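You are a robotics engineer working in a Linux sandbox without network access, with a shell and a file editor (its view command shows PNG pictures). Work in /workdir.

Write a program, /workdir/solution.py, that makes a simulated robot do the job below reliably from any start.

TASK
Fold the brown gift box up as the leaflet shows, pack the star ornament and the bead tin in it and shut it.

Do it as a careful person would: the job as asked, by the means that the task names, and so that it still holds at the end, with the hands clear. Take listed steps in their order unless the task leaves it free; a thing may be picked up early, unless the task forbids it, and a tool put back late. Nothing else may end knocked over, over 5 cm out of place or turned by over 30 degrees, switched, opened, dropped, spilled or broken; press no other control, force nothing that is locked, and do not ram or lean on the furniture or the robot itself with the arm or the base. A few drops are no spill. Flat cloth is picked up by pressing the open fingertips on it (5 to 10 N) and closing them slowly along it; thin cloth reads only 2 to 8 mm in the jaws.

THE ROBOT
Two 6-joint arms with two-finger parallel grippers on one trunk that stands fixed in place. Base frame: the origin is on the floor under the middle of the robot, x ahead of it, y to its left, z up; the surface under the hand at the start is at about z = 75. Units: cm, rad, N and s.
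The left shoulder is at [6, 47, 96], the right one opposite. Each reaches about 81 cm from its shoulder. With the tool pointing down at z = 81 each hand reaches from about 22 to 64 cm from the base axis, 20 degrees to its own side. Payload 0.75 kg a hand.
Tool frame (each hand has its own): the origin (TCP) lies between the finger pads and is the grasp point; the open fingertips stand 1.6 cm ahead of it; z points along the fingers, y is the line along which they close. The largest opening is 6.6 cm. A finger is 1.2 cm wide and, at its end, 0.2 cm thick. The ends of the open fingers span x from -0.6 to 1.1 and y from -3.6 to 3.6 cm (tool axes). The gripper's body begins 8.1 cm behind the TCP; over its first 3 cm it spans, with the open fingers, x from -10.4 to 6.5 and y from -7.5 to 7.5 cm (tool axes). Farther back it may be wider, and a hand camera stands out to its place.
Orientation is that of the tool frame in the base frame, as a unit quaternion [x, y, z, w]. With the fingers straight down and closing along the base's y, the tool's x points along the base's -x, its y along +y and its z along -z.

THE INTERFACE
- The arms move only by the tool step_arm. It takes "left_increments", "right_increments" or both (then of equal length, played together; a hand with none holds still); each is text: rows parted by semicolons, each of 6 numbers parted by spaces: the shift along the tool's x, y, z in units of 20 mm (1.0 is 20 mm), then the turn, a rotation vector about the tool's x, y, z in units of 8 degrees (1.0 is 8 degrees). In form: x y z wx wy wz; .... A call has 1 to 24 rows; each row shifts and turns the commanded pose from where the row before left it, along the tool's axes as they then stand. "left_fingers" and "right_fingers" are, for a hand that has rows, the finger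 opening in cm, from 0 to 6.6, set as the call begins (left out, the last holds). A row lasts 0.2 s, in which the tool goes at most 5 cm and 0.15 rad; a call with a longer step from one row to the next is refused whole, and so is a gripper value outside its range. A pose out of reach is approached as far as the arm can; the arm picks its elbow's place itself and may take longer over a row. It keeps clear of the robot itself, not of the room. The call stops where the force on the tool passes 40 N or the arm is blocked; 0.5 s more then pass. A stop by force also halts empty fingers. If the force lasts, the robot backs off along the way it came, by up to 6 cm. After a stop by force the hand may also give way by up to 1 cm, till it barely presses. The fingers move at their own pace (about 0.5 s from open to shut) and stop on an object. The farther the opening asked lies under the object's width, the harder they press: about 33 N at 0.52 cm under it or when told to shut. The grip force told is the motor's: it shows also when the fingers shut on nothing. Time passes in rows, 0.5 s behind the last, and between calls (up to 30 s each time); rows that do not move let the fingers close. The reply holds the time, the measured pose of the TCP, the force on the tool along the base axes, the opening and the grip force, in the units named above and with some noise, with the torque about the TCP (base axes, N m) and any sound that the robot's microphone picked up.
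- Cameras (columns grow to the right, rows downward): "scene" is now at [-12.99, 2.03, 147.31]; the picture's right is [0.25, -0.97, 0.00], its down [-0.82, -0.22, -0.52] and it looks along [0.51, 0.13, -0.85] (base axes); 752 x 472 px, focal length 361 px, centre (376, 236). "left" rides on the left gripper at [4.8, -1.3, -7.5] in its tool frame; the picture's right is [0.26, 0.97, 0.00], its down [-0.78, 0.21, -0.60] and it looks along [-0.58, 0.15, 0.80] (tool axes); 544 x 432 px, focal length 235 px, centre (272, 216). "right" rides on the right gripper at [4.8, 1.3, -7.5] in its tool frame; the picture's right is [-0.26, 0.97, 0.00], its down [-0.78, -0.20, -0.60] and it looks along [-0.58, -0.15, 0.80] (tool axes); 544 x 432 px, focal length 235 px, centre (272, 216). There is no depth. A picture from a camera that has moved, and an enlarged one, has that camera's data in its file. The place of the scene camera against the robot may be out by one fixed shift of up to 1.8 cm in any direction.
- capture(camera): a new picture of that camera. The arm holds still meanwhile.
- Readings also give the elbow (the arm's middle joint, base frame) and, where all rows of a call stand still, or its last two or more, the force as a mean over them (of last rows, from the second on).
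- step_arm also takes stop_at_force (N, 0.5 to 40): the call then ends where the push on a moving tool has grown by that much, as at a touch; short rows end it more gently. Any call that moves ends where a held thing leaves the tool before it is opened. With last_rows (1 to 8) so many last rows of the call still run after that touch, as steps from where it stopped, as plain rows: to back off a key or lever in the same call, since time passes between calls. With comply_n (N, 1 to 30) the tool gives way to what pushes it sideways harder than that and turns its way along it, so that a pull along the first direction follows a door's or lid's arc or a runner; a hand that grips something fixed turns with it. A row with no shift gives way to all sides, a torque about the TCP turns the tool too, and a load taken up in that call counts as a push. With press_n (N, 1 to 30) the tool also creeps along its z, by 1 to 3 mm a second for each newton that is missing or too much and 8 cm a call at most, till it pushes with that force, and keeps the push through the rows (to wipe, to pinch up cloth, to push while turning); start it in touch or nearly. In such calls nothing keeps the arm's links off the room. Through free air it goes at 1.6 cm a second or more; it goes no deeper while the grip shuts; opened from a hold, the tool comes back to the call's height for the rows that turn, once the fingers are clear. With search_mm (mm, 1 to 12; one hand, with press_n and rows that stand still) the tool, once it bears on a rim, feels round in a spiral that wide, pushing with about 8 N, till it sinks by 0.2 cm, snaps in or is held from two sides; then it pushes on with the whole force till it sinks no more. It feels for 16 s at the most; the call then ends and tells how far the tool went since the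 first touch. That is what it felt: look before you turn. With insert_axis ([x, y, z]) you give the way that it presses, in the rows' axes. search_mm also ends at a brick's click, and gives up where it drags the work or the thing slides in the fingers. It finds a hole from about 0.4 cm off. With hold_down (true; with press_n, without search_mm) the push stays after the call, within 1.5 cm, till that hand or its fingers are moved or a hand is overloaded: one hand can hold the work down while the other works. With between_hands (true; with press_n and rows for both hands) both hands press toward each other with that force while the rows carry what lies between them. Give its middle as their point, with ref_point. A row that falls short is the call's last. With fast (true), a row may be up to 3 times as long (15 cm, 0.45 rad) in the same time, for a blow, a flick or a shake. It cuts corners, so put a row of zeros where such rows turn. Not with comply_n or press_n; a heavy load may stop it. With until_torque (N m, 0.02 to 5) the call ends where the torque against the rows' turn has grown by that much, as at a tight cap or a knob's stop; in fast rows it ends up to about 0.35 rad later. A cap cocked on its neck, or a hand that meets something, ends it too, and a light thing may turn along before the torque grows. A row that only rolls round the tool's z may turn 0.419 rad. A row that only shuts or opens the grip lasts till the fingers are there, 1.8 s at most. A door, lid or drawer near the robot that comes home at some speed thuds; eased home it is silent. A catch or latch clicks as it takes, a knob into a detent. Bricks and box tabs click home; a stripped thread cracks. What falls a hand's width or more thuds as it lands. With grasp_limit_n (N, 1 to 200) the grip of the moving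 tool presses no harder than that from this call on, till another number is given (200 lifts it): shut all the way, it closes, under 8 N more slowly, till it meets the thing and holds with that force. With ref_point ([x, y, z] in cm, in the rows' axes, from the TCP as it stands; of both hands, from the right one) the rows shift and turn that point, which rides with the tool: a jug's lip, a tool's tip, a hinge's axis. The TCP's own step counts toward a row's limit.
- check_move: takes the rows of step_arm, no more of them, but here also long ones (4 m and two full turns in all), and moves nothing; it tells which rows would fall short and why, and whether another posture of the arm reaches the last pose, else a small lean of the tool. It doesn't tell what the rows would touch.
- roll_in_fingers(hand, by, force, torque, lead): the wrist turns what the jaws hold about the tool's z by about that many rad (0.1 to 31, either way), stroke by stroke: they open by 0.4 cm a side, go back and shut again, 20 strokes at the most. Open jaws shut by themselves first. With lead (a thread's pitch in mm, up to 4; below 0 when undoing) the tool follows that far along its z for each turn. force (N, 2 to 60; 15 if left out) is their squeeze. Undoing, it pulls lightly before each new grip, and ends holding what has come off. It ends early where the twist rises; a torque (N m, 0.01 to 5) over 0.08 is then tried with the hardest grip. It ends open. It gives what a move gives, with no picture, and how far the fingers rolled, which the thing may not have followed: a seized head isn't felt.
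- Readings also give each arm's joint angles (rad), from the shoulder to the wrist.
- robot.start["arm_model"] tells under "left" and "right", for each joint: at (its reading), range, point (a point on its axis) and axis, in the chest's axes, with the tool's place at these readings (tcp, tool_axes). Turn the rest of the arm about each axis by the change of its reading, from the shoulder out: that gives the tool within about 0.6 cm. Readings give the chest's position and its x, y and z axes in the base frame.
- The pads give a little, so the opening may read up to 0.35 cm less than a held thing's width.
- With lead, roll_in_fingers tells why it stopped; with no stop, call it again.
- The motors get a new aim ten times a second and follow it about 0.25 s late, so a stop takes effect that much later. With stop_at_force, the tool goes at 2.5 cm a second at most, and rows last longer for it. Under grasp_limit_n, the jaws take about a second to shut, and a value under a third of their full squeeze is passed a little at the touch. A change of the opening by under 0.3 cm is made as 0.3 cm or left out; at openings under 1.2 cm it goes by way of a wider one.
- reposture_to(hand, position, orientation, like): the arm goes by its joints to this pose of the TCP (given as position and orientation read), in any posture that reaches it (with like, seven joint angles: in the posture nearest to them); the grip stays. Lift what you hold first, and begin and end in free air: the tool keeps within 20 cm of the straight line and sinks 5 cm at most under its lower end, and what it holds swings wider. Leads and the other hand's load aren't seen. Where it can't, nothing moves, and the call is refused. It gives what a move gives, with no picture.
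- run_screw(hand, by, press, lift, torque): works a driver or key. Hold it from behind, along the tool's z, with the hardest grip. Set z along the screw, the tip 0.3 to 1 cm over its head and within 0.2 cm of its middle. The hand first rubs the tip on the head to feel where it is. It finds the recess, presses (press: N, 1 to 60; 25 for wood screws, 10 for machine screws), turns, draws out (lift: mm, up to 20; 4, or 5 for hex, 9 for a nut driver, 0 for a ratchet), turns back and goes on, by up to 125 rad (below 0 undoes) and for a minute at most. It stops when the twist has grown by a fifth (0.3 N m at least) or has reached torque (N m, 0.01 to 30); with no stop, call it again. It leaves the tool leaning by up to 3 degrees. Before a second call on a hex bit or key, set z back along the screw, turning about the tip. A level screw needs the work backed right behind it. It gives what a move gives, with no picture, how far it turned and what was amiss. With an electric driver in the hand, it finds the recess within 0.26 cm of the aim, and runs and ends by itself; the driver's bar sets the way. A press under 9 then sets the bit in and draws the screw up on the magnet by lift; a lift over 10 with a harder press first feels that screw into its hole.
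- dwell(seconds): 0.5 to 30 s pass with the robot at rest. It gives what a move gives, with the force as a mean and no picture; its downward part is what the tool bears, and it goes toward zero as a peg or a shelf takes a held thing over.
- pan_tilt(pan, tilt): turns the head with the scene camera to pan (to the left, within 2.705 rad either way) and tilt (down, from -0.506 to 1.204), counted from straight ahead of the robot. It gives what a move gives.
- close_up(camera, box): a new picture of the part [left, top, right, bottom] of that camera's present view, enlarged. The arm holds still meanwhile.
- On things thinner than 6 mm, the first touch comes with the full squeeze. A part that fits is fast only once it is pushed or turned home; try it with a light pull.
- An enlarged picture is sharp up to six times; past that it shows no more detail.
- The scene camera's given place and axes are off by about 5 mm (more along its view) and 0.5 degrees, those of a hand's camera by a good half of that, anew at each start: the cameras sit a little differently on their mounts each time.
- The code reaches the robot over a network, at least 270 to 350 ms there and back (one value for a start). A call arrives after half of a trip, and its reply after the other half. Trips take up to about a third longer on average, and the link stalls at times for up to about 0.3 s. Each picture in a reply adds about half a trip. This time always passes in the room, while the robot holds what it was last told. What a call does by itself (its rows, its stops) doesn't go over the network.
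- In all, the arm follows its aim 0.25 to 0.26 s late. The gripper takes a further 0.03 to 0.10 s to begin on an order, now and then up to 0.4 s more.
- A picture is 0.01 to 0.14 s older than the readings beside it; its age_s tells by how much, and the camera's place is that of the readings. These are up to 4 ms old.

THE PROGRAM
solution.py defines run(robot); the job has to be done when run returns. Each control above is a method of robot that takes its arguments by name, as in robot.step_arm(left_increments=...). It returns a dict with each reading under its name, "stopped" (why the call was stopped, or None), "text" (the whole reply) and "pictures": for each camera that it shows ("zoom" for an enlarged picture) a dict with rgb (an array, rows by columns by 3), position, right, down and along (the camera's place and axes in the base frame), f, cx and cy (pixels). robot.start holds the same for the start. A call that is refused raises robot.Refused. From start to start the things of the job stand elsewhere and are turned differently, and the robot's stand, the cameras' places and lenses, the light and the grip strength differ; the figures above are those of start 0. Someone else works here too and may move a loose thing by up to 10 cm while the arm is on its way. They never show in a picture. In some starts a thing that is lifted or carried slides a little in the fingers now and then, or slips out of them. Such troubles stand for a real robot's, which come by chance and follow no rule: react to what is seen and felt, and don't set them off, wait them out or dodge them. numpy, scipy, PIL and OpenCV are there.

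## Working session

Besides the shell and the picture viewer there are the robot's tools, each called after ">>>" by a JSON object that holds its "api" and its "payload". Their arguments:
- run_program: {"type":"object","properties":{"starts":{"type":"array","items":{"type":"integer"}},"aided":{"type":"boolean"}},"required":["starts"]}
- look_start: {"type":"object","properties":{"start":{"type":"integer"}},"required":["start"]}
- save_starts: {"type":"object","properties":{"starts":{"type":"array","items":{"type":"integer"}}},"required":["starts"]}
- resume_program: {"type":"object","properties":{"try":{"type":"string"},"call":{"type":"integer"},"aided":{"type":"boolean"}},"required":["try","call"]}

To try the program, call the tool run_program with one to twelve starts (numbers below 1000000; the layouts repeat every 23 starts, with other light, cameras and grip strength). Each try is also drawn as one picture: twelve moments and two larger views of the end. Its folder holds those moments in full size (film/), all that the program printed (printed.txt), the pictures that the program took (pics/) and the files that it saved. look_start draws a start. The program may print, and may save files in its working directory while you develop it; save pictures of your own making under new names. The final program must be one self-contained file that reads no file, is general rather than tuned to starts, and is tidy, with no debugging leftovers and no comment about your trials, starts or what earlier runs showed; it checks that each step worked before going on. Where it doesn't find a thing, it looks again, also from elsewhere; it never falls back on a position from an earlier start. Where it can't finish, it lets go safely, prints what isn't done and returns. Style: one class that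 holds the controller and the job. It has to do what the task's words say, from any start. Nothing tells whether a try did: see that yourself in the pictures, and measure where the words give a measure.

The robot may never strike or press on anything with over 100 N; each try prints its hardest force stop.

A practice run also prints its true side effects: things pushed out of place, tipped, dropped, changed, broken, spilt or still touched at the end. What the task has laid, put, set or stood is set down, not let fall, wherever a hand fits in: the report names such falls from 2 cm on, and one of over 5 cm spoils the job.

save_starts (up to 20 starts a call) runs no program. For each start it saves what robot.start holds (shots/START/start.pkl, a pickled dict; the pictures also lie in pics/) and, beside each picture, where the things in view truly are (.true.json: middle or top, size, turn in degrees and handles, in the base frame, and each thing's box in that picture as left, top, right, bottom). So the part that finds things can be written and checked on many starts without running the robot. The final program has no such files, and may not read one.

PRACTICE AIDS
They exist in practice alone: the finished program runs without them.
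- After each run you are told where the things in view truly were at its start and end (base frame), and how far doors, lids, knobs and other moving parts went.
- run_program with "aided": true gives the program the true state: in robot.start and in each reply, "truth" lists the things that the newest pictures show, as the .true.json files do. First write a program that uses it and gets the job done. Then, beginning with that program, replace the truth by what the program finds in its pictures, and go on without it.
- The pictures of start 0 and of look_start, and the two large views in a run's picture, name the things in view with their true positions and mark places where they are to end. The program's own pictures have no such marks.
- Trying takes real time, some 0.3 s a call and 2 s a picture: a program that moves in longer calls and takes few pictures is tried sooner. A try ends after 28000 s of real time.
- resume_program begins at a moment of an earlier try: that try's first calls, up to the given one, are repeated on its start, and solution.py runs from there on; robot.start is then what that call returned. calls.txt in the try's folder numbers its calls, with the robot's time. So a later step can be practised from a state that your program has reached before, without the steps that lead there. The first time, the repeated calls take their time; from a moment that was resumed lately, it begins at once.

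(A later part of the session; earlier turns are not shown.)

>>> {"api": "run_program", "payload": {"starts": [352,355,356,380,404,359,360,361,362,363,364,365]}}

```text
start 352: the program ran to its end; ended at 1532 s after 700 calls; force stops 0; side effects: none; picture: runs/126_start352/film.png
truly, at the start (base frame, cm): brown gift box middle [46.9, 4.2, 75.1], turned 146.0 degrees; star ornament middle [32.1, 28.1, 76.4], turned -81.0 degrees; brown gift box inside top [46.8, 4.1, 75.3], turned 146.0 degrees; bead tin middle [41.4, 28.0, 76.4], turned -91.0 degrees; brown gift box right back ear middle [32.4, 1.1, 75.1], turned to 0.0 degrees (shut 90.0, open 0.0); brown gift box back wall middle [40.9, -4.7, 75.1], turned to -0.0 degrees (shut 90.0, open 0.0); brown gift box right lid wing middle [27.4, -8.2, 75.1], turned to 0.0 degrees (shut 90.0, open 0.0); brown gift box lid middle [35.1, -13.1, 75.1], turned to 0.0 degrees (shut 90.0, open 0.0); brown gift box right side middle [38.4, 9.9, 75.1], turned to -0.0 degrees (shut 90.0, open 0.0); brown gift box left back ear middle [49.3, -10.3, 75.1], turned to 0.0 degrees (shut 90.0, open 0.0); brown gift box left lid wing middle [42.5, -18.5, 75.1], turned to 0.0 degrees (shut 90.0, open 0.0); brown gift box lid flap middle [29.7, -21.2, 75.1], turned to 0.0 degrees (shut 90.0, open 0.0); brown gift box left side middle [55.3, -1.5, 75.1], turned to -0.0 degrees (shut 90.0, open 0.0); brown gift box right front ear middle [44.5, 18.8, 75.1], turned to -0.0 degrees (shut 90.0, open 0.0); brown gift box front wall middle [52.9, 13.1, 75.1], turned to -0.0 degrees (shut 90.0, open 0.0); ornament board middle [36.9, 28.0, 75.3], turned -91.0 degrees
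truly, at the end (base frame, cm): brown gift box middle [39.2, 7.5, 75.1], turned -173.0 degrees; brown gift box inside top [39.2, 7.4, 75.3], turned -173.0 degrees; folded yellow t-shirt middle [40.0, 46.5, 78.1], turned -89.0 degrees; paint dabber middle [39.0, -34.5, 78.9], turned 90.0 degrees; folded red t-shirt middle [41.0, 46.9, 76.0], turned -91.0 degrees; ornament board middle [36.9, 28.0, 75.3], turned -91.0 degrees; orange beaker middle [49.0, -36.0, 77.3], turned 90.0 degrees; brown gift box wall top middle [38.2, 15.3, 80.2], turned to 90.7 degrees (shut 90.0, open 0.0); brown gift box front wall middle [38.2, 15.7, 77.7], turned to 89.4 degrees (shut 90.0, open 0.0); brown gift box inner wall middle [38.3, 14.9, 77.7], turned to 88.5 degrees (shut 90.0, open 0.0); brown gift box lid flap middle [38.3, 14.5, 78.1], turned to 87.1 degrees (shut 90.0, open 0.0); brown gift box right side middle [31.6, 6.6, 77.7], turned to 90.3 degrees (shut 90.0, open 0.0); brown gift box right lid wing middle [32.1, 6.3, 78.3], turned to 89.7 degrees (shut 90.0, open 0.0); brown gift box lid middle [39.3, 6.8, 80.2], turned to 92.6 degrees (shut 90.0, open 0.0)
truly, parts that move: brown gift box right back ear turns from 90 (shut) to 0 (open) degrees: 0 at the start, -3.9 to 146.9 on the way, 89.5 at the end; brown gift box back wall turns from 90 (shut) to 0 (open) degrees: -0 at the start, -1.5 to 90.5 on the way, 87.5 at the end; brown gift box right lid wing turns from 90 (shut) to 0 (open) degrees: 0 at the start, 0 to 153.1 on the way, 89.7 at the end; brown gift box lid turns from 90 (shut) to 0 (open) degrees: 0 at the start, -0.8 to 92.6 on the way, 92.6 at the end; brown gift box right side turns from 90 (shut) to 0 (open) degrees: -0 at the start, -0 to 137.4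 on the way, 90.3 at the end; brown gift box left back ear turns from 90 (shut) to 0 (open) degrees: 0 at the start, -0.2 to 147 on the way, 89.4 at the end; brown gift box left lid wing turns from 90 (shut) to 0 (open) degrees: 0 at the start, 0 to 151.9 on the way, 89 at the end; brown gift box lid flap turns from 90 (shut) to 0 (open) degrees: 0 at the start, -33.1 to 116.8 on the way, 87.1 at the end
The box is folded, packed and shut.

start 355: the program ran to its end; ended at 1540 s after 694 calls; force stops 0; side effects: none; picture: runs/126_start355/film.png
truly, at the start (base frame, cm): brown gift box middle [46.0, -7.4, 75.1], turned -166.0 degrees; star ornament middle [45.4, 19.4, 76.4], turned -78.0 degrees; brown gift box inside top [46.1, -7.6, 75.3], turned -166.0 degrees; bead tin middle [54.7, 19.8, 76.4], turned -88.0 degrees; brown gift box right side middle [36.1, -9.9, 75.1], turned to -0.0 degrees (shut 90.0, open 0.0); brown gift box right front ear middle [33.6, 0.6, 75.1], turned to -0.0 degrees (shut 90.0, open 0.0); brown gift box right back ear middle [38.7, -20.2, 75.1], turned to 0.0 degrees (shut 90.0, open 0.0); brown gift box inner wall middle [42.1, 8.6, 75.1], turned to 0.0 degrees (shut 90.0, open 0.0); folded yellow t-shirt middle [40.0, 36.5, 78.1], turned -89.0 degrees; ornament board middle [50.2, 19.6, 75.3], turned -88.0 degrees; brown gift box wall top middle [42.8, 5.8, 75.1], turned to -0.0 degrees (shut 90.0, open 0.0); brown gift box front wall middle [43.5, 3.0, 75.1], turned to -0.0 degrees (shut 90.0, open 0.0); brown gift box back wall middle [48.6, -17.8, 75.1], turned to -0.0 degrees (shut 90.0, open 0.0); folded red t-shirt middle [41.0, 36.9, 76.0], turned -91.0 degrees; brown gift box right lid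 wing middle [42.3, -30.2, 75.1], turned to 0.0 degrees (shut 90.0, open 0.0); brown gift box left front ear middle [53.4, 5.5, 75.1], turned to -0.0 degrees (shut 90.0, open 0.0)
truly, at the end (base frame, cm): brown gift box middle [34.8, -2.0, 75.1], turned 180.0 degrees; brown gift box inside top [34.8, -2.2, 75.3], turned 180.0 degrees; paint dabber middle [39.0, -44.5, 78.9], turned 90.0 degrees; folded yellow t-shirt middle [40.0, 36.5, 78.1], turned -89.0 degrees; folded red t-shirt middle [41.0, 36.9, 76.0], turned -91.0 degrees; orange beaker middle [49.0, -46.0, 77.3], turned 90.0 degrees; brown gift box back wall middle [34.7, -10.3, 77.7], turned to 87.5 degrees (shut 90.0, open 0.0); ornament board middle [50.1, 19.5, 75.3], turned -88.0 degrees; brown gift box wall top middle [34.8, 5.8, 80.3], turned to 89.8 degrees (shut 90.0, open 0.0)
truly, parts that move: brown gift box right side turns from 90 (shut) to 0 (open) degrees: -0 at the start, -0 to 133.4 on the way, 89.3 at the end; brown gift box right front ear turns from 90 (shut) to 0 (open) degrees: -0 at the start, -0.2 to 147.3 on the way, 89.6 at the end; brown gift box right back ear turns from 90 (shut) to 0 (open) degrees: 0 at the start, -0.5 to 147.4 on the way, 89.4 at the end; brown gift box inner wall turns from 90 (shut) to 0 (open) degrees: 0 at the start, 0 to 137 on the way, 89.4 at the end; brown gift box wall top turns from 90 (shut) to 0 (open) degrees: -0 at the start, -0.1 to 92.3 on the way, 89.8 at the end; brown gift box front wall turns from 90 (shut) to 0 (open) degrees: -0 at the start, -1.5 to 90.7 on the way, 89.4 at the end; brown gift box back wall turns from 90 (shut) to 0 (open) degrees: -0 at the start, -2.1 to 90.5 on the way, 87.5 at the end; brown gift box right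 lid wing turns from 90 (shut) to 0 (open) degrees: 0 at the start, 0 to 152.1 on the way, 88.9 at the end
Trying to fold the back up: a move fell short.
The box is folded, packed and shut.

start 356: the program ran to its end; ended at 1675 s after 768 calls; force stops 0; side effects: none; picture: runs/126_start356/film.png
truly, at the start (base frame, cm): brown gift box middle [44.2, -23.8, 75.1], turned -158.0 degrees; star ornament middle [44.8, 4.0, 76.4], turned -87.0 degrees; brown gift box inside top [44.2, -23.9, 75.3], turned -158.0 degrees; bead tin middle [54.0, 2.8, 76.4], turned -97.0 degrees; brown gift box right back ear middle [38.8, -37.5, 75.1], turned to 0.0 degrees (shut 90.0, open 0.0); brown gift box back wall middle [48.2, -33.7, 75.1], turned to -0.0 degrees (shut 90.0, open 0.0); brown gift box right side middle [34.7, -27.6, 75.1], turned to -0.0 degrees (shut 90.0, open 0.0); folded yellow t-shirt middle [40.0, 21.5, 78.1], turned -89.0 degrees; brown gift box right lid wing middle [43.7, -46.9, 75.1], turned to 0.0 degrees (shut 90.0, open 0.0); brown gift box lid middle [52.1, -43.2, 75.1], turned to 0.0 degrees (shut 90.0, open 0.0); brown gift box left back ear middle [57.7, -29.8, 75.1], turned to 0.0 degrees (shut 90.0, open 0.0); brown gift box left side middle [53.6, -19.9, 75.1], turned to -0.0 degrees (shut 90.0, open 0.0); brown gift box right front ear middle [30.7, -17.7, 75.1], turned to -0.0 degrees (shut 90.0, open 0.0); brown gift box front wall middle [40.1, -13.8, 75.1], turned to -0.0 degrees (shut 90.0, open 0.0); folded red t-shirt middle [41.0, 21.9, 76.0], turned -91.0 degrees; brown gift box inner wall middle [38.0, -8.5, 75.1], turned to 0.0 degrees (shut 90.0, open 0.0)
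truly, at the end (base frame, cm): brown gift box middle [34.2, -9.5, 75.1], turned 173.0 degrees; brown gift box inside top [34.2, -9.7, 75.3], turned 173.0 degrees; paint dabber middle [39.0, -59.5, 78.9], turned 90.0 degrees; folded yellow t-shirt middle [40.0, 21.5, 78.1], turned -89.0 degrees; brown gift box right back ear middle [28.5, -16.8, 77.7], turned to 89.4 degrees (shut 90.0, open 0.0); brown gift box back wall middle [33.3, -17.8, 77.7], turned to 87.5 degrees (shut 90.0, open 0.0); folded red t-shirt middle [41.0, 21.9, 76.0], turned -91.0 degrees; brown gift box lid middle [34.1, -10.3, 80.2], turned to 92.6 degrees (shut 90.0, open 0.0); orange beaker middle [49.0, -61.0, 77.3], turned 90.0 degrees; brown gift box right lid wing middle [27.0, -9.1, 78.3], turned to 89.6 degrees (shut 90.0, open 0.0); brown gift box right side middle [26.6, -8.7, 77.7], turned to 89.3 degrees (shut 90.0, open 0.0); brown gift box left lid wing middle [41.4, -10.8, 78.3], turned to 88.4 degrees (shut 90.0, open 0.0); brown gift box left side middle [41.9, -10.4, 77.7], turned to 89.3 degrees (shut 90.0, open 0.0)
truly, parts that move: brown gift box right back ear turns from 90 (shut) to 0 (open) degrees: 0 at the start, -7.5 to 147.3 on the way, 89.4 at the end; brown gift box back wall turns from 90 (shut) to 0 (open) degrees: -0 at the start, -1.7 to 90.5 on the way, 87.5 at the end; brown gift box right side turns from 90 (shut) to 0 (open) degrees: -0 at the start, -0 to 139.8 on the way, 89.3 at the end; brown gift box right lid wing turns from 90 (shut) to 0 (open) degrees: 0 at the start, 0 to 152.5 on the way, 89.6 at the end; brown gift box lid turns from 90 (shut) to 0 (open) degrees: 0 at the start, -0.6 to 92.7 on the way, 92.6 at the end; brown gift box left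 back ear turns from 90 (shut) to 0 (open) degrees: 0 at the start, -3.7 to 147.1 on the way, 89.4 at the end; brown gift box left side turns from 90 (shut) to 0 (open) degrees: -0 at the start, -0 to 137.2 on the way, 89.3 at the end; brown gift box right front ear turns from 90 (shut) to 0 (open) degrees: -0 at the start, -7.2 to 141.3 on the way, 89.6 at the end
The box is folded, packed and shut.

start 380: the program ran to its end; ended at 1807 s after 789 calls; force stops 0; side effects: none; picture: runs/126_start380/film.png
truly, at the start (base frame, cm): brown gift box middle [42.5, 2.8, 75.1], turned 151.0 degrees; star ornament middle [40.2, 30.5, 76.4], turned -80.0 degrees; brown gift box inside top [42.4, 2.7, 75.3], turned 151.0 degrees; bead tin middle [49.5, 30.5, 76.4], turned -90.0 degrees; brown gift box back wall middle [37.3, -6.6, 75.1], turned to -0.0 degrees (shut 90.0, open 0.0); brown gift box right back ear middle [28.4, -1.6, 75.1], turned to 0.0 degrees (shut 90.0, open 0.0); brown gift box right side middle [33.5, 7.7, 75.1], turned to -0.0 degrees (shut 90.0, open 0.0); folded yellow t-shirt middle [40.0, 46.5, 78.1], turned -89.0 degrees; brown gift box lid middle [32.4, -15.5, 75.1], turned to 0.0 degrees (shut 90.0, open 0.0); brown gift box right lid wing middle [24.2, -11.4, 75.1], turned to 0.0 degrees (shut 90.0, open 0.0); ornament board middle [45.0, 30.5, 75.3], turned -90.0 degrees; brown gift box left back ear middle [46.3, -11.4, 75.1], turned to 0.0 degrees (shut 90.0, open 0.0); brown gift box left side middle [51.4, -2.0, 75.1], turned to -0.0 degrees (shut 90.0, open 0.0); folded red t-shirt middle [41.0, 46.9, 76.0], turned -91.0 degrees; brown gift box front wall middle [47.6, 12.3, 75.1], turned to -0.0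 degrees (shut 90.0, open 0.0); brown gift box right front ear middle [38.6, 17.2, 75.1], turned to -0.0 degrees (shut 90.0, open 0.0)
truly, at the end (base frame, cm): brown gift box middle [41.8, 7.9, 75.1], turned -173.0 degrees; brown gift box inside top [41.8, 7.8, 75.3], turned -173.0 degrees; folded yellow t-shirt middle [40.0, 46.5, 78.1], turned -89.0 degrees; paint dabber middle [39.0, -34.5, 78.9], turned 90.0 degrees; folded red t-shirt middle [41.0, 46.9, 76.0], turned -91.0 degrees; ornament board middle [45.0, 30.5, 75.3], turned -90.0 degrees; orange beaker middle [49.0, -36.0, 77.3], turned 90.0 degrees; brown gift box wall top middle [40.8, 15.7, 80.3], turned to 88.8 degrees (shut 90.0, open 0.0); brown gift box front wall middle [40.8, 16.1, 77.7], turned to 89.4 degrees (shut 90.0, open 0.0); brown gift box inner wall middle [40.9, 15.4, 77.7], turned to 90.4 degrees (shut 90.0, open 0.0); brown gift box lid flap middle [40.9, 14.9, 78.1], turned to 87.1 degrees (shut 90.0, open 0.0); brown gift box right side middle [34.2, 7.0, 77.7], turned to 90.2 degrees (shut 90.0, open 0.0); brown gift box right lid wing middle [34.7, 6.7, 78.3], turned to 91.4 degrees (shut 90.0, open 0.0); brown gift box lid middle [41.9, 7.2, 80.2], turned to 92.5 degrees (shut 90.0, open 0.0)
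truly, parts that move: brown gift box back wall turns from 90 (shut) to 0 (open) degrees: -0 at the start, -1.4 to 90.5 on the way, 87.5 at the end; brown gift box right back ear turns from 90 (shut) to 0 (open) degrees: 0 at the start, -9.1 to 146.7 on the way, 89.5 at the end; brown gift box right side turns from 90 (shut) to 0 (open) degrees: -0 at the start, -0 to 140.6 on the way, 90.2 at the end; brown gift box lid turns from 90 (shut) to 0 (open) degrees: 0 at the start, -0.8 to 92.6 on the way, 92.5 at the end; brown gift box right lid wing turns from 90 (shut) to 0 (open) degrees: 0 at the start, 0 to 154.1 on the way, 91.4 at the end; brown gift box left back ear turns from 90 (shut) to 0 (open) degrees: 0 at the start, -1.1 to 146.8 on the way, 89.5 at the end; brown gift box left side turns from 90 (shut) to 0 (open) degrees: -0 at the start, -0 to 132.6 on the way, 89.3 at the end; brown gift box front wall turns from 90 (shut) to 0 (open) degrees: -0 at the start, -1.5 to 90.6 on the way, 89.4 at the end
Trying to fold the front up and roll it in: a move fell short.
The box is folded, packed and shut.

start 404: the program ran to its end; ended at 1508 s after 703 calls; force stops 0; side effects: none; picture: runs/126_start404/film.png
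truly, at the start (base frame, cm): brown gift box middle [48.4, -24.7, 75.1], turned -134.0 degrees; star ornament middle [42.5, 7.2, 76.4], turned 115.0 degrees; brown gift box inside top [48.5, -24.8, 75.3], turned -134.0 degrees; bead tin middle [33.5, 4.7, 76.4], turned 105.0 degrees; ornament board middle [37.9, 5.9, 75.3], turned 105.0 degrees; brown gift box right side middle [41.3, -32.1, 75.1], turned to -0.0 degrees (shut 90.0, open 0.0); brown gift box inner wall middle [36.5, -13.3, 75.1], turned to 0.0 degrees (shut 90.0, open 0.0); brown gift box right front ear middle [33.5, -24.6, 75.1], turned to -0.0 degrees (shut 90.0, open 0.0); brown gift box left front ear middle [47.6, -9.9, 75.1], turned to -0.0 degrees (shut 90.0, open 0.0); brown gift box right back ear middle [49.0, -39.4, 75.1], turned to 0.0 degrees (shut 90.0, open 0.0); brown gift box wall top middle [38.5, -15.3, 75.1], turned to -0.0 degrees (shut 90.0, open 0.0); brown gift box front wall middle [40.6, -17.3, 75.1], turned to -0.0 degrees (shut 90.0, open 0.0); brown gift box back wall middle [56.1, -32.1, 75.1], turned to -0.0 degrees (shut 90.0, open 0.0); folded yellow t-shirt middle [40.0, 26.5, 78.1], turned -89.0 degrees; brown gift box left side middle [55.4, -17.3, 75.1], turned to -0.0 degrees (shut 90.0, open 0.0); folded red t-shirt middle [41.0, 26.9, 76.0], turned -91.0 degrees
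truly, at the end (base frame, cm): brown gift box middle [35.2, -10.0, 75.1], turned -170.0 degrees; brown gift box inside top [35.3, -10.2, 75.3], turned -170.0 degrees; paint dabber middle [39.0, -54.5, 78.9], turned 90.0 degrees; folded yellow t-shirt middle [40.0, 26.5, 78.1], turned -89.0 degrees; folded red t-shirt middle [41.0, 26.9, 76.0], turned -91.0 degrees; brown gift box right back ear middle [31.8, -18.6, 77.7], turned to 89.4 degrees (shut 90.0, open 0.0); brown gift box back wall middle [36.6, -18.2, 77.7], turned to 87.6 degrees (shut 90.0, open 0.0); orange beaker middle [49.0, -56.0, 77.3], turned 90.0 degrees; brown gift box right lid wing middle [28.2, -11.7, 78.1], turned to 89.5 degrees (shut 90.0, open 0.0); brown gift box right side middle [27.7, -11.3, 77.7], turned to 89.6 degrees (shut 90.0, open 0.0); brown gift box lid middle [35.4, -10.7, 80.1], turned to 93.6 degrees (shut 90.0, open 0.0)
truly, parts that move: brown gift box right side turns from 90 (shut) to 0 (open) degrees: -0 at the start, -0 to 134.2 on the way, 89.6 at the end; brown gift box inner wall turns from 90 (shut) to 0 (open) degrees: 0 at the start, 0 to 133.8 on the way, 86.3 at the end; brown gift box right front ear turns from 90 (shut) to 0 (open) degrees: -0 at the start, -0.1 to 146.7 on the way, 89.6 at the end; brown gift box left front ear turns from 90 (shut) to 0 (open) degrees: -0 at the start, -2.9 to 144 on the way, 89.6 at the end; brown gift box right back ear turns from 90 (shut) to 0 (open) degrees: 0 at the start, -1.2 to 148.9 on the way, 89.4 at the end; brown gift box wall top turns from 90 (shut) to 0 (open) degrees: -0 at the start, -0.1 to 94.2 on the way, 92.9 at the end; brown gift box front wall turns from 90 (shut) to 0 (open) degrees: -0 at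 the start, -1.3 to 90.6 on the way, 89.5 at the end; brown gift box back wall turns from 90 (shut) to 0 (open) degrees: -0 at the start, -1.4 to 90.5 on the way, 87.6 at the end
The box is folded, packed and shut.

start 359: the program ran to its end; ended at 1654 s after 783 calls; force stops 0; side effects: none; picture: runs/126_start359/film.png
truly, at the start (base frame, cm): brown gift box middle [42.9, -14.9, 75.1], turned -150.0 degrees; star ornament middle [43.5, 9.1, 76.4], turned -80.0 degrees; brown gift box inside top [43.0, -15.0, 75.3], turned -150.0 degrees; bead tin middle [52.7, 9.3, 76.4], turned -90.0 degrees; brown gift box inner wall middle [34.8, -0.6, 75.1], turned to 0.0 degrees (shut 90.0, open 0.0); brown gift box wall top middle [36.2, -3.0, 75.1], turned to -0.0 degrees (shut 90.0, open 0.0); ornament board middle [48.2, 9.2, 75.3], turned -90.0 degrees; folded yellow t-shirt middle [40.0, 26.5, 78.1], turned -89.0 degrees; brown gift box front wall middle [37.6, -5.5, 75.1], turned to -0.0 degrees (shut 90.0, open 0.0); brown gift box left front ear middle [46.5, -0.5, 75.1], turned to -0.0 degrees (shut 90.0, open 0.0); brown gift box right side middle [34.0, -19.9, 75.1], turned to -0.0 degrees (shut 90.0, open 0.0); brown gift box right front ear middle [28.7, -10.6, 75.1], turned to -0.0 degrees (shut 90.0, open 0.0); folded red t-shirt middle [41.0, 26.9, 76.0], turned -91.0 degrees; brown gift box right back ear middle [39.3, -29.2, 75.1], turned to 0.0 degrees (shut 90.0, open 0.0); brown gift box back wall middle [48.2, -24.2, 75.1], turned to -0.0 degrees (shut 90.0, open 0.0); brown gift box left side middle [51.8, -9.8, 75.1], turned to -0.0 degrees (shut 90.0, open 0.0)
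truly, at the end (base frame, cm): brown gift box middle [37.9, -5.4, 75.1], turned 165.0 degrees; brown gift box inside top [37.8, -5.6, 75.3], turned 165.0 degrees; paint dabber middle [39.0, -54.5, 78.9], turned 90.0 degrees; folded yellow t-shirt middle [40.0, 26.5, 78.1], turned -89.0 degrees; folded red t-shirt middle [41.0, 26.9, 76.0], turned -91.0 degrees; orange beaker middle [49.0, -56.0, 77.3], turned 90.0 degrees; brown gift box back wall middle [35.7, -13.4, 77.7], turned to 87.6 degrees (shut 90.0, open 0.0); brown gift box right back ear middle [31.2, -11.7, 77.7], turned to 89.5 degrees (shut 90.0, open 0.0)
truly, parts that move: brown gift box inner wall turns from 90 (shut) to 0 (open) degrees: 0 at the start, -0.8 to 128.8 on the way, 86.1 at the end; brown gift box wall top turns from 90 (shut) to 0 (open) degrees: -0 at the start, -0.1 to 94.5 on the way, 93.1 at the end; brown gift box front wall turns from 90 (shut) to 0 (open) degrees: -0 at the start, -1.2 to 90.6 on the way, 89.5 at the end; brown gift box left front ear turns from 90 (shut) to 0 (open) degrees: -0 at the start, -1.3 to 144.5 on the way, 89.6 at the end; brown gift box right side turns from 90 (shut) to 0 (open) degrees: -0 at the start, -0 to 137.4 on the way, 89.7 at the end; brown gift box right front ear turns from 90 (shut) to 0 (open) degrees: -0 at the start, -3.8 to 145.1 on the way, 89.6 at the end; brown gift box right back ear turns from 90 (shut) to 0 (open) degrees: 0 at the start, -4 to 144.4 on the way, 89.5 at the end; brown gift box back wall turns from 90 (shut) to 0 (open) degrees: -0 at the start, -1.4 to 90.5 on the way, 87.6 at the end
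Trying to pack the star ornament: stopped in row 1 (right hand): the held thing left the tool; the commanded pose is now the measured one.
The box is folded, packed and shut.

start 360: the program ran to its end; ended at 1611 s after 716 calls; force stops 0; side effects: none; picture: runs/126_start360/film.png
truly, at the start (base frame, cm): brown gift box middle [48.1, -17.0, 75.1], turned -168.0 degrees; star ornament middle [46.3, 9.2, 76.4], turned -79.0 degrees; brown gift box inside top [48.2, -17.2, 75.3], turned -168.0 degrees; bead tin middle [55.6, 9.4, 76.4], turned -89.0 degrees; brown gift box inner wall middle [44.6, -0.9, 75.1], turned to 0.0 degrees (shut 90.0, open 0.0); brown gift box right side middle [38.1, -19.2, 75.1], turned to -0.0 degrees (shut 90.0, open 0.0); folded yellow t-shirt middle [45.0, 26.5, 78.1], turned -89.0 degrees; ornament board middle [51.1, 9.3, 75.3], turned -89.0 degrees; brown gift box right back ear middle [40.4, -29.6, 75.1], turned to 0.0 degrees (shut 90.0, open 0.0); brown gift box wall top middle [45.3, -3.7, 75.1], turned to -0.0 degrees (shut 90.0, open 0.0); brown gift box right front ear middle [35.9, -8.7, 75.1], turned to -0.0 degrees (shut 90.0, open 0.0); brown gift box front wall middle [45.9, -6.5, 75.1], turned to -0.0 degrees (shut 90.0, open 0.0); folded red t-shirt middle [46.0, 27.0, 76.0], turned -91.0 degrees; brown gift box back wall middle [50.4, -27.5, 75.1], turned to -0.0 degrees (shut 90.0, open 0.0); brown gift box right lid wing middle [43.7, -39.7, 75.1], turned to 0.0 degrees (shut 90.0, open 0.0); brown gift box left front ear middle [55.8, -4.3, 75.1], turned to -0.0 degrees (shut 90.0, open 0.0)
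truly, at the end (base frame, cm): brown gift box middle [41.1, -5.3, 75.1], turned 173.0 degrees; brown gift box inside top [41.1, -5.5, 75.3], turned 173.0 degrees; paint dabber middle [44.0, -54.5, 78.9], turned 90.0 degrees; folded yellow t-shirt middle [45.0, 26.5, 78.1], turned -89.0 degrees; folded red t-shirt middle [46.0, 27.0, 76.0], turned -91.0 degrees; brown gift box right back ear middle [35.4, -12.5, 77.7], turned to 89.4 degrees (shut 90.0, open 0.0); brown gift box back wall middle [40.1, -13.5, 77.7], turned to 87.6 degrees (shut 90.0, open 0.0); orange beaker middle [54.0, -56.0, 77.3], turned 90.0 degrees
truly, parts that move: brown gift box inner wall turns from 90 (shut) to 0 (open) degrees: 0 at the start, -1.2 to 125.6 on the way, 87.7 at the end; brown gift box right side turns from 90 (shut) to 0 (open) degrees: -0 at the start, -0 to 134.4 on the way, 89.6 at the end; brown gift box right back ear turns from 90 (shut) to 0 (open) degrees: 0 at the start, -0.2 to 147.2 on the way, 89.4 at the end; brown gift box wall top turns from 90 (shut) to 0 (open) degrees: -0 at the start, -0.1 to 94 on the way, 91.5 at the end; brown gift box right front ear turns from 90 (shut) to 0 (open) degrees: -0 at the start, -0.7 to 141.6 on the way, 89.6 at the end; brown gift box front wall turns from 90 (shut) to 0 (open) degrees: -0 at the start, -1.7 to 90.6 on the way, 89.4 at the end; brown gift box back wall turns from 90 (shut) to 0 (open) degrees: -0 at the start, -2.6 to 90.5 on the way, 87.6 at the end; brown gift box right lid wing turns from 90 (shut) to 0 (open) degrees: 0 at the start, 0 to 151.3 on the way, 88.7 at the end
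The box is folded, packed and shut.

start 361: the program ran to its end; ended at 1563 s after 698 calls; force stops 0; side effects: none; picture: runs/126_start361/film.png
truly, at the start (base frame, cm): brown gift box middle [50.5, -13.9, 75.1], turned -178.0 degrees; star ornament middle [44.9, 14.8, 76.4], turned -86.0 degrees; brown gift box inside top [50.5, -14.1, 75.3], turned -178.0 degrees; bead tin middle [54.1, 13.9, 76.4], turned -96.0 degrees; brown gift box right back ear middle [40.8, -25.0, 75.1], turned to 0.0 degrees (shut 90.0, open 0.0); brown gift box right side middle [40.3, -14.3, 75.1], turned to -0.0 degrees (shut 90.0, open 0.0); brown gift box back wall middle [51.0, -24.6, 75.1], turned to -0.0 degrees (shut 90.0, open 0.0); brown gift box right lid wing middle [42.2, -35.5, 75.1], turned to 0.0 degrees (shut 90.0, open 0.0); brown gift box right front ear middle [39.9, -3.6, 75.1], turned to -0.0 degrees (shut 90.0, open 0.0); brown gift box lid middle [51.4, -34.8, 75.1], turned to 0.0 degrees (shut 90.0, open 0.0); brown gift box front wall middle [50.1, -3.2, 75.1], turned to -0.0 degrees (shut 90.0, open 0.0); brown gift box wall top middle [50.0, -0.3, 75.1], turned to -0.0 degrees (shut 90.0, open 0.0); brown gift box left back ear middle [61.2, -24.1, 75.1], turned to 0.0 degrees (shut 90.0, open 0.0); brown gift box left side middle [60.8, -13.5, 75.1], turned to -0.0 degrees (shut 90.0, open 0.0); brown gift box inner wall middle [49.9, 2.6, 75.1], turned to 0.0 degrees (shut 90.0, open 0.0); paint dabber middle [44.0, -49.5, 78.9], turned 90.0 degrees
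truly, at the end (base frame, cm): brown gift box middle [40.5, -5.3, 75.1], turned 179.0 degrees; brown gift box inside top [40.5, -5.5, 75.3], turned 179.0 degrees; paint dabber middle [44.0, -49.5, 78.9], turned 90.0 degrees; folded yellow t-shirt middle [45.0, 31.5, 78.1], turned -89.0 degrees; folded red t-shirt middle [46.0, 32.0, 76.0], turned -91.0 degrees; orange beaker middle [54.0, -51.0, 77.3], turned 90.0 degrees; brown gift box right back ear middle [35.6, -13.1, 77.7], turned to 89.4 degrees (shut 90.0, open 0.0); brown gift box back wall middle [40.4, -13.6, 77.7], turned to 87.5 degrees (shut 90.0, open 0.0)
truly, parts that move: brown gift box right back ear turns from 90 (shut) to 0 (open) degrees: 0 at the start, -0.8 to 147.8 on the way, 89.4 at the end; brown gift box right side turns from 90 (shut) to 0 (open) degrees: -0 at the start, -0 to 134.1 on the way, 89.3 at the end; brown gift box back wall turns from 90 (shut) to 0 (open) degrees: -0 at the start, -2.4 to 90.5 on the way, 87.5 at the end; brown gift box right lid wing turns from 90 (shut) to 0 (open) degrees: 0 at the start, 0 to 151.3 on the way, 88.5 at the end; brown gift box right front ear turns from 90 (shut) to 0 (open) degrees: -0 at the start, -1.1 to 140.7 on the way, 89.6 at the end; brown gift box lid turns from 90 (shut) to 0 (open) degrees: 0 at the start, -1 to 92.6 on the way, 92.5 at the end; brown gift box front wall turns from 90 (shut) to 0 (open) degrees: -0 at the start, -2 to 90.6 on the way, 89.4 at the end; brown gift box wall top turns from 90 (shut) to 0 (open) degrees: -0 at the start, -0.1 to 93.5 on the way, 89.6 at the end
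The box is folded, packed and shut.

start 362: the program ran to its end; ended at 1471 s after 656 calls; force stops 0; side effects: none; picture: runs/126_start362/film.png
truly, at the start (base frame, cm): brown gift box middle [42.8, -9.6, 75.1], turned -151.0 degrees; star ornament middle [44.9, 20.0, 76.4], turned -81.0 degrees; brown gift box inside top [42.9, -9.7, 75.3], turned -151.0 degrees; bead tin middle [54.2, 19.9, 76.4], turned -91.0 degrees; folded yellow t-shirt middle [40.0, 36.5, 78.1], turned -89.0 degrees; folded red t-shirt middle [41.0, 36.9, 76.0], turned -91.0 degrees; ornament board middle [49.7, 20.0, 75.3], turned -91.0 degrees; brown gift box right front ear middle [28.7, -5.0, 75.1], turned to -0.0 degrees (shut 90.0, open 0.0); brown gift box inner wall middle [35.0, 4.9, 75.1], turned to 0.0 degrees (shut 90.0, open 0.0); brown gift box right side middle [33.9, -14.5, 75.1], turned to -0.0 degrees (shut 90.0, open 0.0); brown gift box left front ear middle [46.6, 4.7, 75.1], turned to -0.0 degrees (shut 90.0, open 0.0); brown gift box front wall middle [37.7, -0.2, 75.1], turned to -0.0 degrees (shut 90.0, open 0.0); brown gift box wall top middle [36.3, 2.4, 75.1], turned to -0.0 degrees (shut 90.0, open 0.0); brown gift box right back ear middle [39.0, -23.8, 75.1], turned to 0.0 degrees (shut 90.0, open 0.0); blue t-shirt middle [65.6, 40.0, 77.8], its own corners (two of the hem, then the upper outer ends) [[63.8, 33.7, 75.2], [72.5, 36.6, 75.2], [75.2, 39.6, 75.1], [57.4, 35.6, 75.1]], the middle of its top edge [67.7, 50.0, 75.2], 20% lying open; brown gift box back wall middle [48.0, -19.0, 75.1], turned to -0.0 degrees (shut 90.0, open 0.0)
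truly, at the end (base frame, cm): brown gift box middle [37.8, -2.4, 75.1], turned -178.0 degrees; brown gift box inside top [37.8, -2.6, 75.3], turned -178.0 degrees; paint dabber middle [39.0, -44.5, 78.9], turned 90.0 degrees; folded yellow t-shirt middle [40.0, 36.5, 78.1], turned -89.0 degrees; folded red t-shirt middle [41.0, 36.9, 76.0], turned -91.0 degrees; orange beaker middle [49.0, -46.0, 77.3], turned 90.0 degrees; brown gift box right back ear middle [33.2, -10.4, 77.7], turned to 89.5 degrees (shut 90.0, open 0.0); brown gift box back wall middle [38.0, -10.7, 77.7], turned to 87.5 degrees (shut 90.0, open 0.0); ornament board middle [49.7, 20.1, 75.3], turned -90.0 degrees
truly, parts that move: brown gift box right front ear turns from 90 (shut) to 0 (open) degrees: -0 at the start, -3.4 to 145.9 on the way, 89.6 at the end; brown gift box inner wall turns from 90 (shut) to 0 (open) degrees: 0 at the start, -1.2 to 131.3 on the way, 87.5 at the end; brown gift box right side turns from 90 (shut) to 0 (open) degrees: -0 at the start, -0 to 137.1 on the way, 89.9 at the end; brown gift box left front ear turns from 90 (shut) to 0 (open) degrees: -0 at the start, -0.2 to 145.1 on the way, 89.6 at the end; brown gift box front wall turns from 90 (shut) to 0 (open) degrees: -0 at the start, -1.6 to 90.6 on the way, 89.4 at the end; brown gift box wall top turns from 90 (shut) to 0 (open) degrees: -0 at the start, -0.1 to 95 on the way, 91.7 at the end; brown gift box right back ear turns from 90 (shut) to 0 (open) degrees: 0 at the start, -3.5 to 147.6 on the way, 89.5 at the end; brown gift box back wall turns from 90 (shut) to 0 (open) degrees: -0 at the start, -1.8 to 90.5 on the way, 87.5 at the end
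The box is folded, packed and shut.

start 363: the program ran to its end; ended at 1480 s after 658 calls; force stops 0; side effects: none; picture: runs/126_start363/film.png
truly, at the start (base frame, cm): brown gift box middle [44.8, -3.0, 75.1], turned 159.0 degrees; star ornament middle [44.9, 24.0, 76.4], turned -77.0 degrees; brown gift box inside top [44.8, -3.2, 75.3], turned 159.0 degrees; bead tin middle [54.2, 24.5, 76.4], turned -87.0 degrees; brown gift box right side middle [35.3, 0.6, 75.1], turned to -0.0 degrees (shut 90.0, open 0.0); brown gift box right back ear middle [31.5, -9.3, 75.1], turned to 0.0 degrees (shut 90.0, open 0.0); brown gift box back wall middle [41.0, -13.0, 75.1], turned to -0.0 degrees (shut 90.0, open 0.0); brown gift box right front ear middle [39.2, 10.7, 75.1], turned to -0.0 degrees (shut 90.0, open 0.0); brown gift box right lid wing middle [28.6, -19.6, 75.1], turned to 0.0 degrees (shut 90.0, open 0.0); brown gift box front wall middle [48.7, 7.0, 75.1], turned to -0.0 degrees (shut 90.0, open 0.0); brown gift box lid middle [37.3, -22.6, 75.1], turned to 0.0 degrees (shut 90.0, open 0.0); brown gift box wall top middle [49.7, 9.7, 75.1], turned to -0.0 degrees (shut 90.0, open 0.0); brown gift box left side middle [54.4, -6.7, 75.1], turned to -0.0 degrees (shut 90.0, open 0.0); brown gift box left back ear middle [50.5, -16.7, 75.1], turned to 0.0 degrees (shut 90.0, open 0.0); brown gift box inner wall middle [50.7, 12.3, 75.1], turned to 0.0 degrees (shut 90.0, open 0.0); brown gift box left front ear middle [58.2, 3.3, 75.1], turned to -0.0 degrees (shut 90.0, open 0.0)
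truly, at the end (base frame, cm): brown gift box middle [36.8, 3.5, 75.1], turned -173.0 degrees; brown gift box inside top [36.8, 3.3, 75.3], turned -173.0 degrees; folded yellow t-shirt middle [40.0, 41.5, 78.1], turned -89.0 degrees; paint dabber middle [39.0, -39.5, 78.9], turned 90.0 degrees; folded red t-shirt middle [41.0, 41.9, 76.0], turned -91.0 degrees; orange beaker middle [49.0, -41.0, 77.3], turned 90.0 degrees; brown gift box wall top middle [35.7, 11.3, 80.2], turned to 91.1 degrees (shut 90.0, open 0.0); ornament board middle [49.6, 24.2, 75.3], turned -87.0 degrees; brown gift box front wall middle [35.7, 11.6, 77.7], turned to 89.4 degrees (shut 90.0, open 0.0); brown gift box inner wall middle [35.8, 10.9, 77.7], turned to 88.1 degrees (shut 90.0, open 0.0); brown gift box lid flap middle [35.8, 10.5, 78.1], turned to 87.1 degrees (shut 90.0, open 0.0)
truly, parts that move: brown gift box right side turns from 90 (shut) to 0 (open) degrees: -0 at the start, -0 to 137.2 on the way, 90.6 at the end; brown gift box right back ear turns from 90 (shut) to 0 (open) degrees: 0 at the start, -3.7 to 147.3 on the way, 89.5 at the end; brown gift box back wall turns from 90 (shut) to 0 (open) degrees: -0 at the start, -1.6 to 90.5 on the way, 87.5 at the end; brown gift box right front ear turns from 90 (shut) to 0 (open) degrees: -0 at the start, -3.5 to 147.4 on the way, 89.6 at the end; brown gift box right lid wing turns from 90 (shut) to 0 (open) degrees: 0 at the start, 0 to 152.3 on the way, 89.4 at the end; brown gift box front wall turns from 90 (shut) to 0 (open) degrees: -0 at the start, -1.6 to 90.7 on the way, 89.4 at the end; brown gift box lid turns from 90 (shut) to 0 (open) degrees: 0 at the start, -0.7 to 92.6 on the way, 92.5 at the end;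 brown gift box wall top turns from 90 (shut) to 0 (open) degrees: -0 at the start, -0 to 93.3 on the way, 91.1 at the end
The box is folded, packed and shut.

start 364: the program ran to its end; ended at 1532 s after 697 calls; force stops 0; side effects: none; picture: runs/126_start364/film.png
truly, at the start (base frame, cm): brown gift box middle [45.6, 3.5, 75.1], turned -168.0 degrees; star ornament middle [39.9, 29.6, 76.4], turned -85.0 degrees; brown gift box inside top [45.6, 3.3, 75.3], turned -168.0 degrees; bead tin middle [49.1, 28.8, 76.4], turned -95.0 degrees; brown gift box right side middle [35.6, 1.3, 75.1], turned to -0.0 degrees (shut 90.0, open 0.0); brown gift box right back ear middle [37.9, -9.1, 75.1], turned to 0.0 degrees (shut 90.0, open 0.0); brown gift box back wall middle [47.9, -7.0, 75.1], turned to -0.0 degrees (shut 90.0, open 0.0); folded yellow t-shirt middle [40.0, 46.5, 78.1], turned -89.0 degrees; brown gift box right front ear middle [33.3, 11.8, 75.1], turned to -0.0 degrees (shut 90.0, open 0.0); brown gift box right lid wing middle [41.2, -19.2, 75.1], turned to 0.0 degrees (shut 90.0, open 0.0); ornament board middle [44.6, 29.2, 75.3], turned -95.0 degrees; folded red t-shirt middle [41.0, 46.9, 76.0], turned -91.0 degrees; brown gift box front wall middle [43.3, 14.0, 75.1], turned to -0.0 degrees (shut 90.0, open 0.0); brown gift box lid middle [50.1, -17.0, 75.1], turned to 0.0 degrees (shut 90.0, open 0.0); brown gift box wall top middle [42.7, 16.8, 75.1], turned to -0.0 degrees (shut 90.0, open 0.0); brown gift box left side middle [55.6, 5.7, 75.1], turned to -0.0 degrees (shut 90.0, open 0.0)
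truly, at the end (base frame, cm): brown gift box middle [39.6, 7.7, 75.1], turned 171.0 degrees; brown gift box inside top [39.6, 7.6, 75.3], turned 171.0 degrees; folded yellow t-shirt middle [40.0, 46.5, 78.1], turned -89.0 degrees; paint dabber middle [39.0, -34.5, 78.9], turned 90.0 degrees; folded red t-shirt middle [41.0, 46.9, 76.0], turned -91.0 degrees; ornament board middle [44.6, 29.2, 75.3], turned -95.0 degrees; orange beaker middle [49.0, -36.0, 77.3], turned 90.0 degrees; brown gift box right front ear middle [36.1, 16.2, 77.7], turned to 89.6 degrees (shut 90.0, open 0.0); brown gift box wall top middle [40.8, 15.5, 80.3], turned to 90.2 degrees (shut 90.0, open 0.0); brown gift box front wall middle [40.8, 15.8, 77.7], turned to 89.4 degrees (shut 90.0, open 0.0); brown gift box inner wall middle [40.7, 15.1, 77.7], turned to 89.0 degrees (shut 90.0, open 0.0); brown gift box lid flap middle [40.6, 14.7, 78.1], turned to 87.1 degrees (shut 90.0, open 0.0); brown gift box right side middle [32.0, 8.9, 77.7], turned to 89.6 degrees (shut 90.0, open 0.0); brown gift box right lid wing middle [32.4, 8.4, 78.3], turned to 89.0 degrees (shut 90.0, open 0.0); brown gift box lid middle [39.5, 7.0, 80.2], turned to 92.6 degrees (shut 90.0, open 0.0)
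truly, parts that move: brown gift box right side turns from 90 (shut) to 0 (open) degrees: -0 at the start, -0 to 137.6 on the way, 89.6 at the end; brown gift box right back ear turns from 90 (shut) to 0 (open) degrees: 0 at the start, -4.2 to 147.8 on the way, 89.4 at the end; brown gift box back wall turns from 90 (shut) to 0 (open) degrees: -0 at the start, -1.3 to 90.5 on the way, 87.5 at the end; brown gift box right front ear turns from 90 (shut) to 0 (open) degrees: -0 at the start, -4.1 to 147.9 on the way, 89.6 at the end; brown gift box right lid wing turns from 90 (shut) to 0 (open) degrees: 0 at the start, 0 to 152.6 on the way, 89 at the end; brown gift box front wall turns from 90 (shut) to 0 (open) degrees: -0 at the start, -3.3 to 90.6 on the way, 89.4 at the end; brown gift box lid turns from 90 (shut) to 0 (open) degrees: 0 at the start, -0.7 to 92.6 on the way, 92.6 at the end; brown gift box wall top turns from 90 (shut) to 0 (open) degrees: -0 at the start, -0.1 to 92.8 on the way, 90.2 at the end
Trying to fold the front up and roll it in: a move fell short.
The box is folded, packed and shut.

start 365: the program ran to its end; ended at 1531 s after 706 calls; force stops 0; side effects: none; picture: runs/126_start365/film.png
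truly, at the start (base frame, cm): brown gift box middle [45.8, -7.6, 75.1], turned -180.0 degrees; star ornament middle [43.2, 19.6, 76.4], turned -85.0 degrees; brown gift box inside top [45.8, -7.8, 75.3], turned -180.0 degrees; bead tin middle [52.4, 18.9, 76.4], turned -95.0 degrees; ornament board middle [48.0, 19.3, 75.3], turned -95.0 degrees; folded yellow t-shirt middle [40.0, 36.5, 78.1], turned -89.0 degrees; folded red t-shirt middle [41.0, 37.0, 76.0], turned -91.0 degrees; brown gift box right side middle [35.6, -7.6, 75.1], turned to -0.0 degrees (shut 90.0, open 0.0); brown gift box inner wall middle [45.7, 8.9, 75.1], turned to 0.0 degrees (shut 90.0, open 0.0); brown gift box right back ear middle [35.6, -18.3, 75.1], turned to 0.0 degrees (shut 90.0, open 0.0); brown gift box wall top middle [45.7, 6.0, 75.1], turned to -0.0 degrees (shut 90.0, open 0.0); brown gift box right front ear middle [35.5, 3.1, 75.1], turned to -0.0 degrees (shut 90.0, open 0.0); brown gift box back wall middle [45.8, -18.3, 75.1], turned to -0.0 degrees (shut 90.0, open 0.0); brown gift box front wall middle [45.7, 3.1, 75.1], turned to -0.0 degrees (shut 90.0, open 0.0); brown gift box right lid wing middle [36.7, -28.9, 75.1], turned to 0.0 degrees (shut 90.0, open 0.0); brown gift box left front ear middle [55.9, 3.2, 75.1], turned to -0.0 degrees (shut 90.0, open 0.0)
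truly, at the end (base frame, cm): brown gift box middle [40.4, -0.5, 75.1], turned -164.0 degrees; brown gift box inside top [40.4, -0.7, 75.3], turned -164.0 degrees; paint dabber middle [39.0, -44.5, 78.9], turned 90.0 degrees; folded yellow t-shirt middle [40.0, 36.5, 78.1], turned -89.0 degrees; folded red t-shirt middle [41.0, 37.0, 76.0], turned -91.0 degrees; orange beaker middle [49.0, -46.0, 77.3], turned 90.0 degrees; ornament board middle [48.0, 19.1, 75.3], turned -95.0 degrees; brown gift box right back ear middle [37.9, -9.4, 77.7], turned to 89.5 degrees (shut 90.0, open 0.0); brown gift box wall top middle [38.3, 7.0, 80.3], turned to 90.4 degrees (shut 90.0, open 0.0)
truly, parts that move: brown gift box right side turns from 90 (shut) to 0 (open) degrees: -0 at the start, -0 to 137 on the way, 90 at the end; brown gift box inner wall turns from 90 (shut) to 0 (open) degrees: 0 at the start, 0 to 125.9 on the way, 88.8 at the end; brown gift box right back ear turns from 90 (shut) to 0 (open) degrees: 0 at the start, -3.3 to 148.1 on the way, 89.5 at the end; brown gift box wall top turns from 90 (shut) to 0 (open) degrees: -0 at the start, -0.1 to 93.5 on the way, 90.4 at the end; brown gift box right front ear turns from 90 (shut) to 0 (open) degrees: -0 at the start, -3.2 to 144.8 on the way, 89.6 at the end; brown gift box back wall turns from 90 (shut) to 0 (open) degrees: -0 at the start, -1.6 to 90.5 on the way, 87.6 at the end; brown gift box front wall turns from 90 (shut) to 0 (open) degrees: -0 at the start, -1.5 to 90.6 on the way, 89.4 at the end; brown gift box right lid wing turns from 90 (shut) to 0 (open) degrees: 0 at the start, -0.4 to 154.3 on the way, 90.6 at the end
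The box is folded, packed and shut.
```

```bash
cd /workdir && cmp solution.py old/final_126.py && echo same && cat /tmp/ver.py | head -60 && python /tmp/ver.py 126 /tmp/v126.png
```

```text
same
import sys,glob,os,numpy as np
from PIL import Image, ImageDraw
run=sys.argv[1]; out=sys.argv[2]
ds=sorted(glob.glob(f'/workdir/runs/{run}_start*'))
if len(sys.argv)>3: ds=[d for d in ds if d.split('start')[-1] in sys.argv[3:]]
W=330;H=270
n=3
M=Image.new('RGB',(W*2*n,H*((len(ds)+n-1)//n)))
for k,d in enumerate(ds):
    zs=sorted(glob.glob(d+'/pics/*_zoom.png'),key=lambda f:int(os.path.basename(f).split('_')[0]))
    last=zs[-1]
    pick=None
    for f in zs[::-1]:
        a=np.array(Image.open(f).convert('RGB')).astype(int)
        red=((a[...,0]>110)&(a[...,0]>2.2*a[...,1])&(a[...,0]>2.0*a[...,2])).mean()
        if red>0.002: pick=f;break
    for j,f in enumerate([pick,last]):
        if f is None: continue
        im=Image.open(f).convert('RGB'); im.thumbnail((W,H))
        ImageDraw.Draw(im).text((3,3),d.split('start')[-1]+' '+os.path.basename(f),fill=(255,255,0))
        M.paste(im,(((k%n)*2+j)*W,(k//n)*H))
M.save(out)
```

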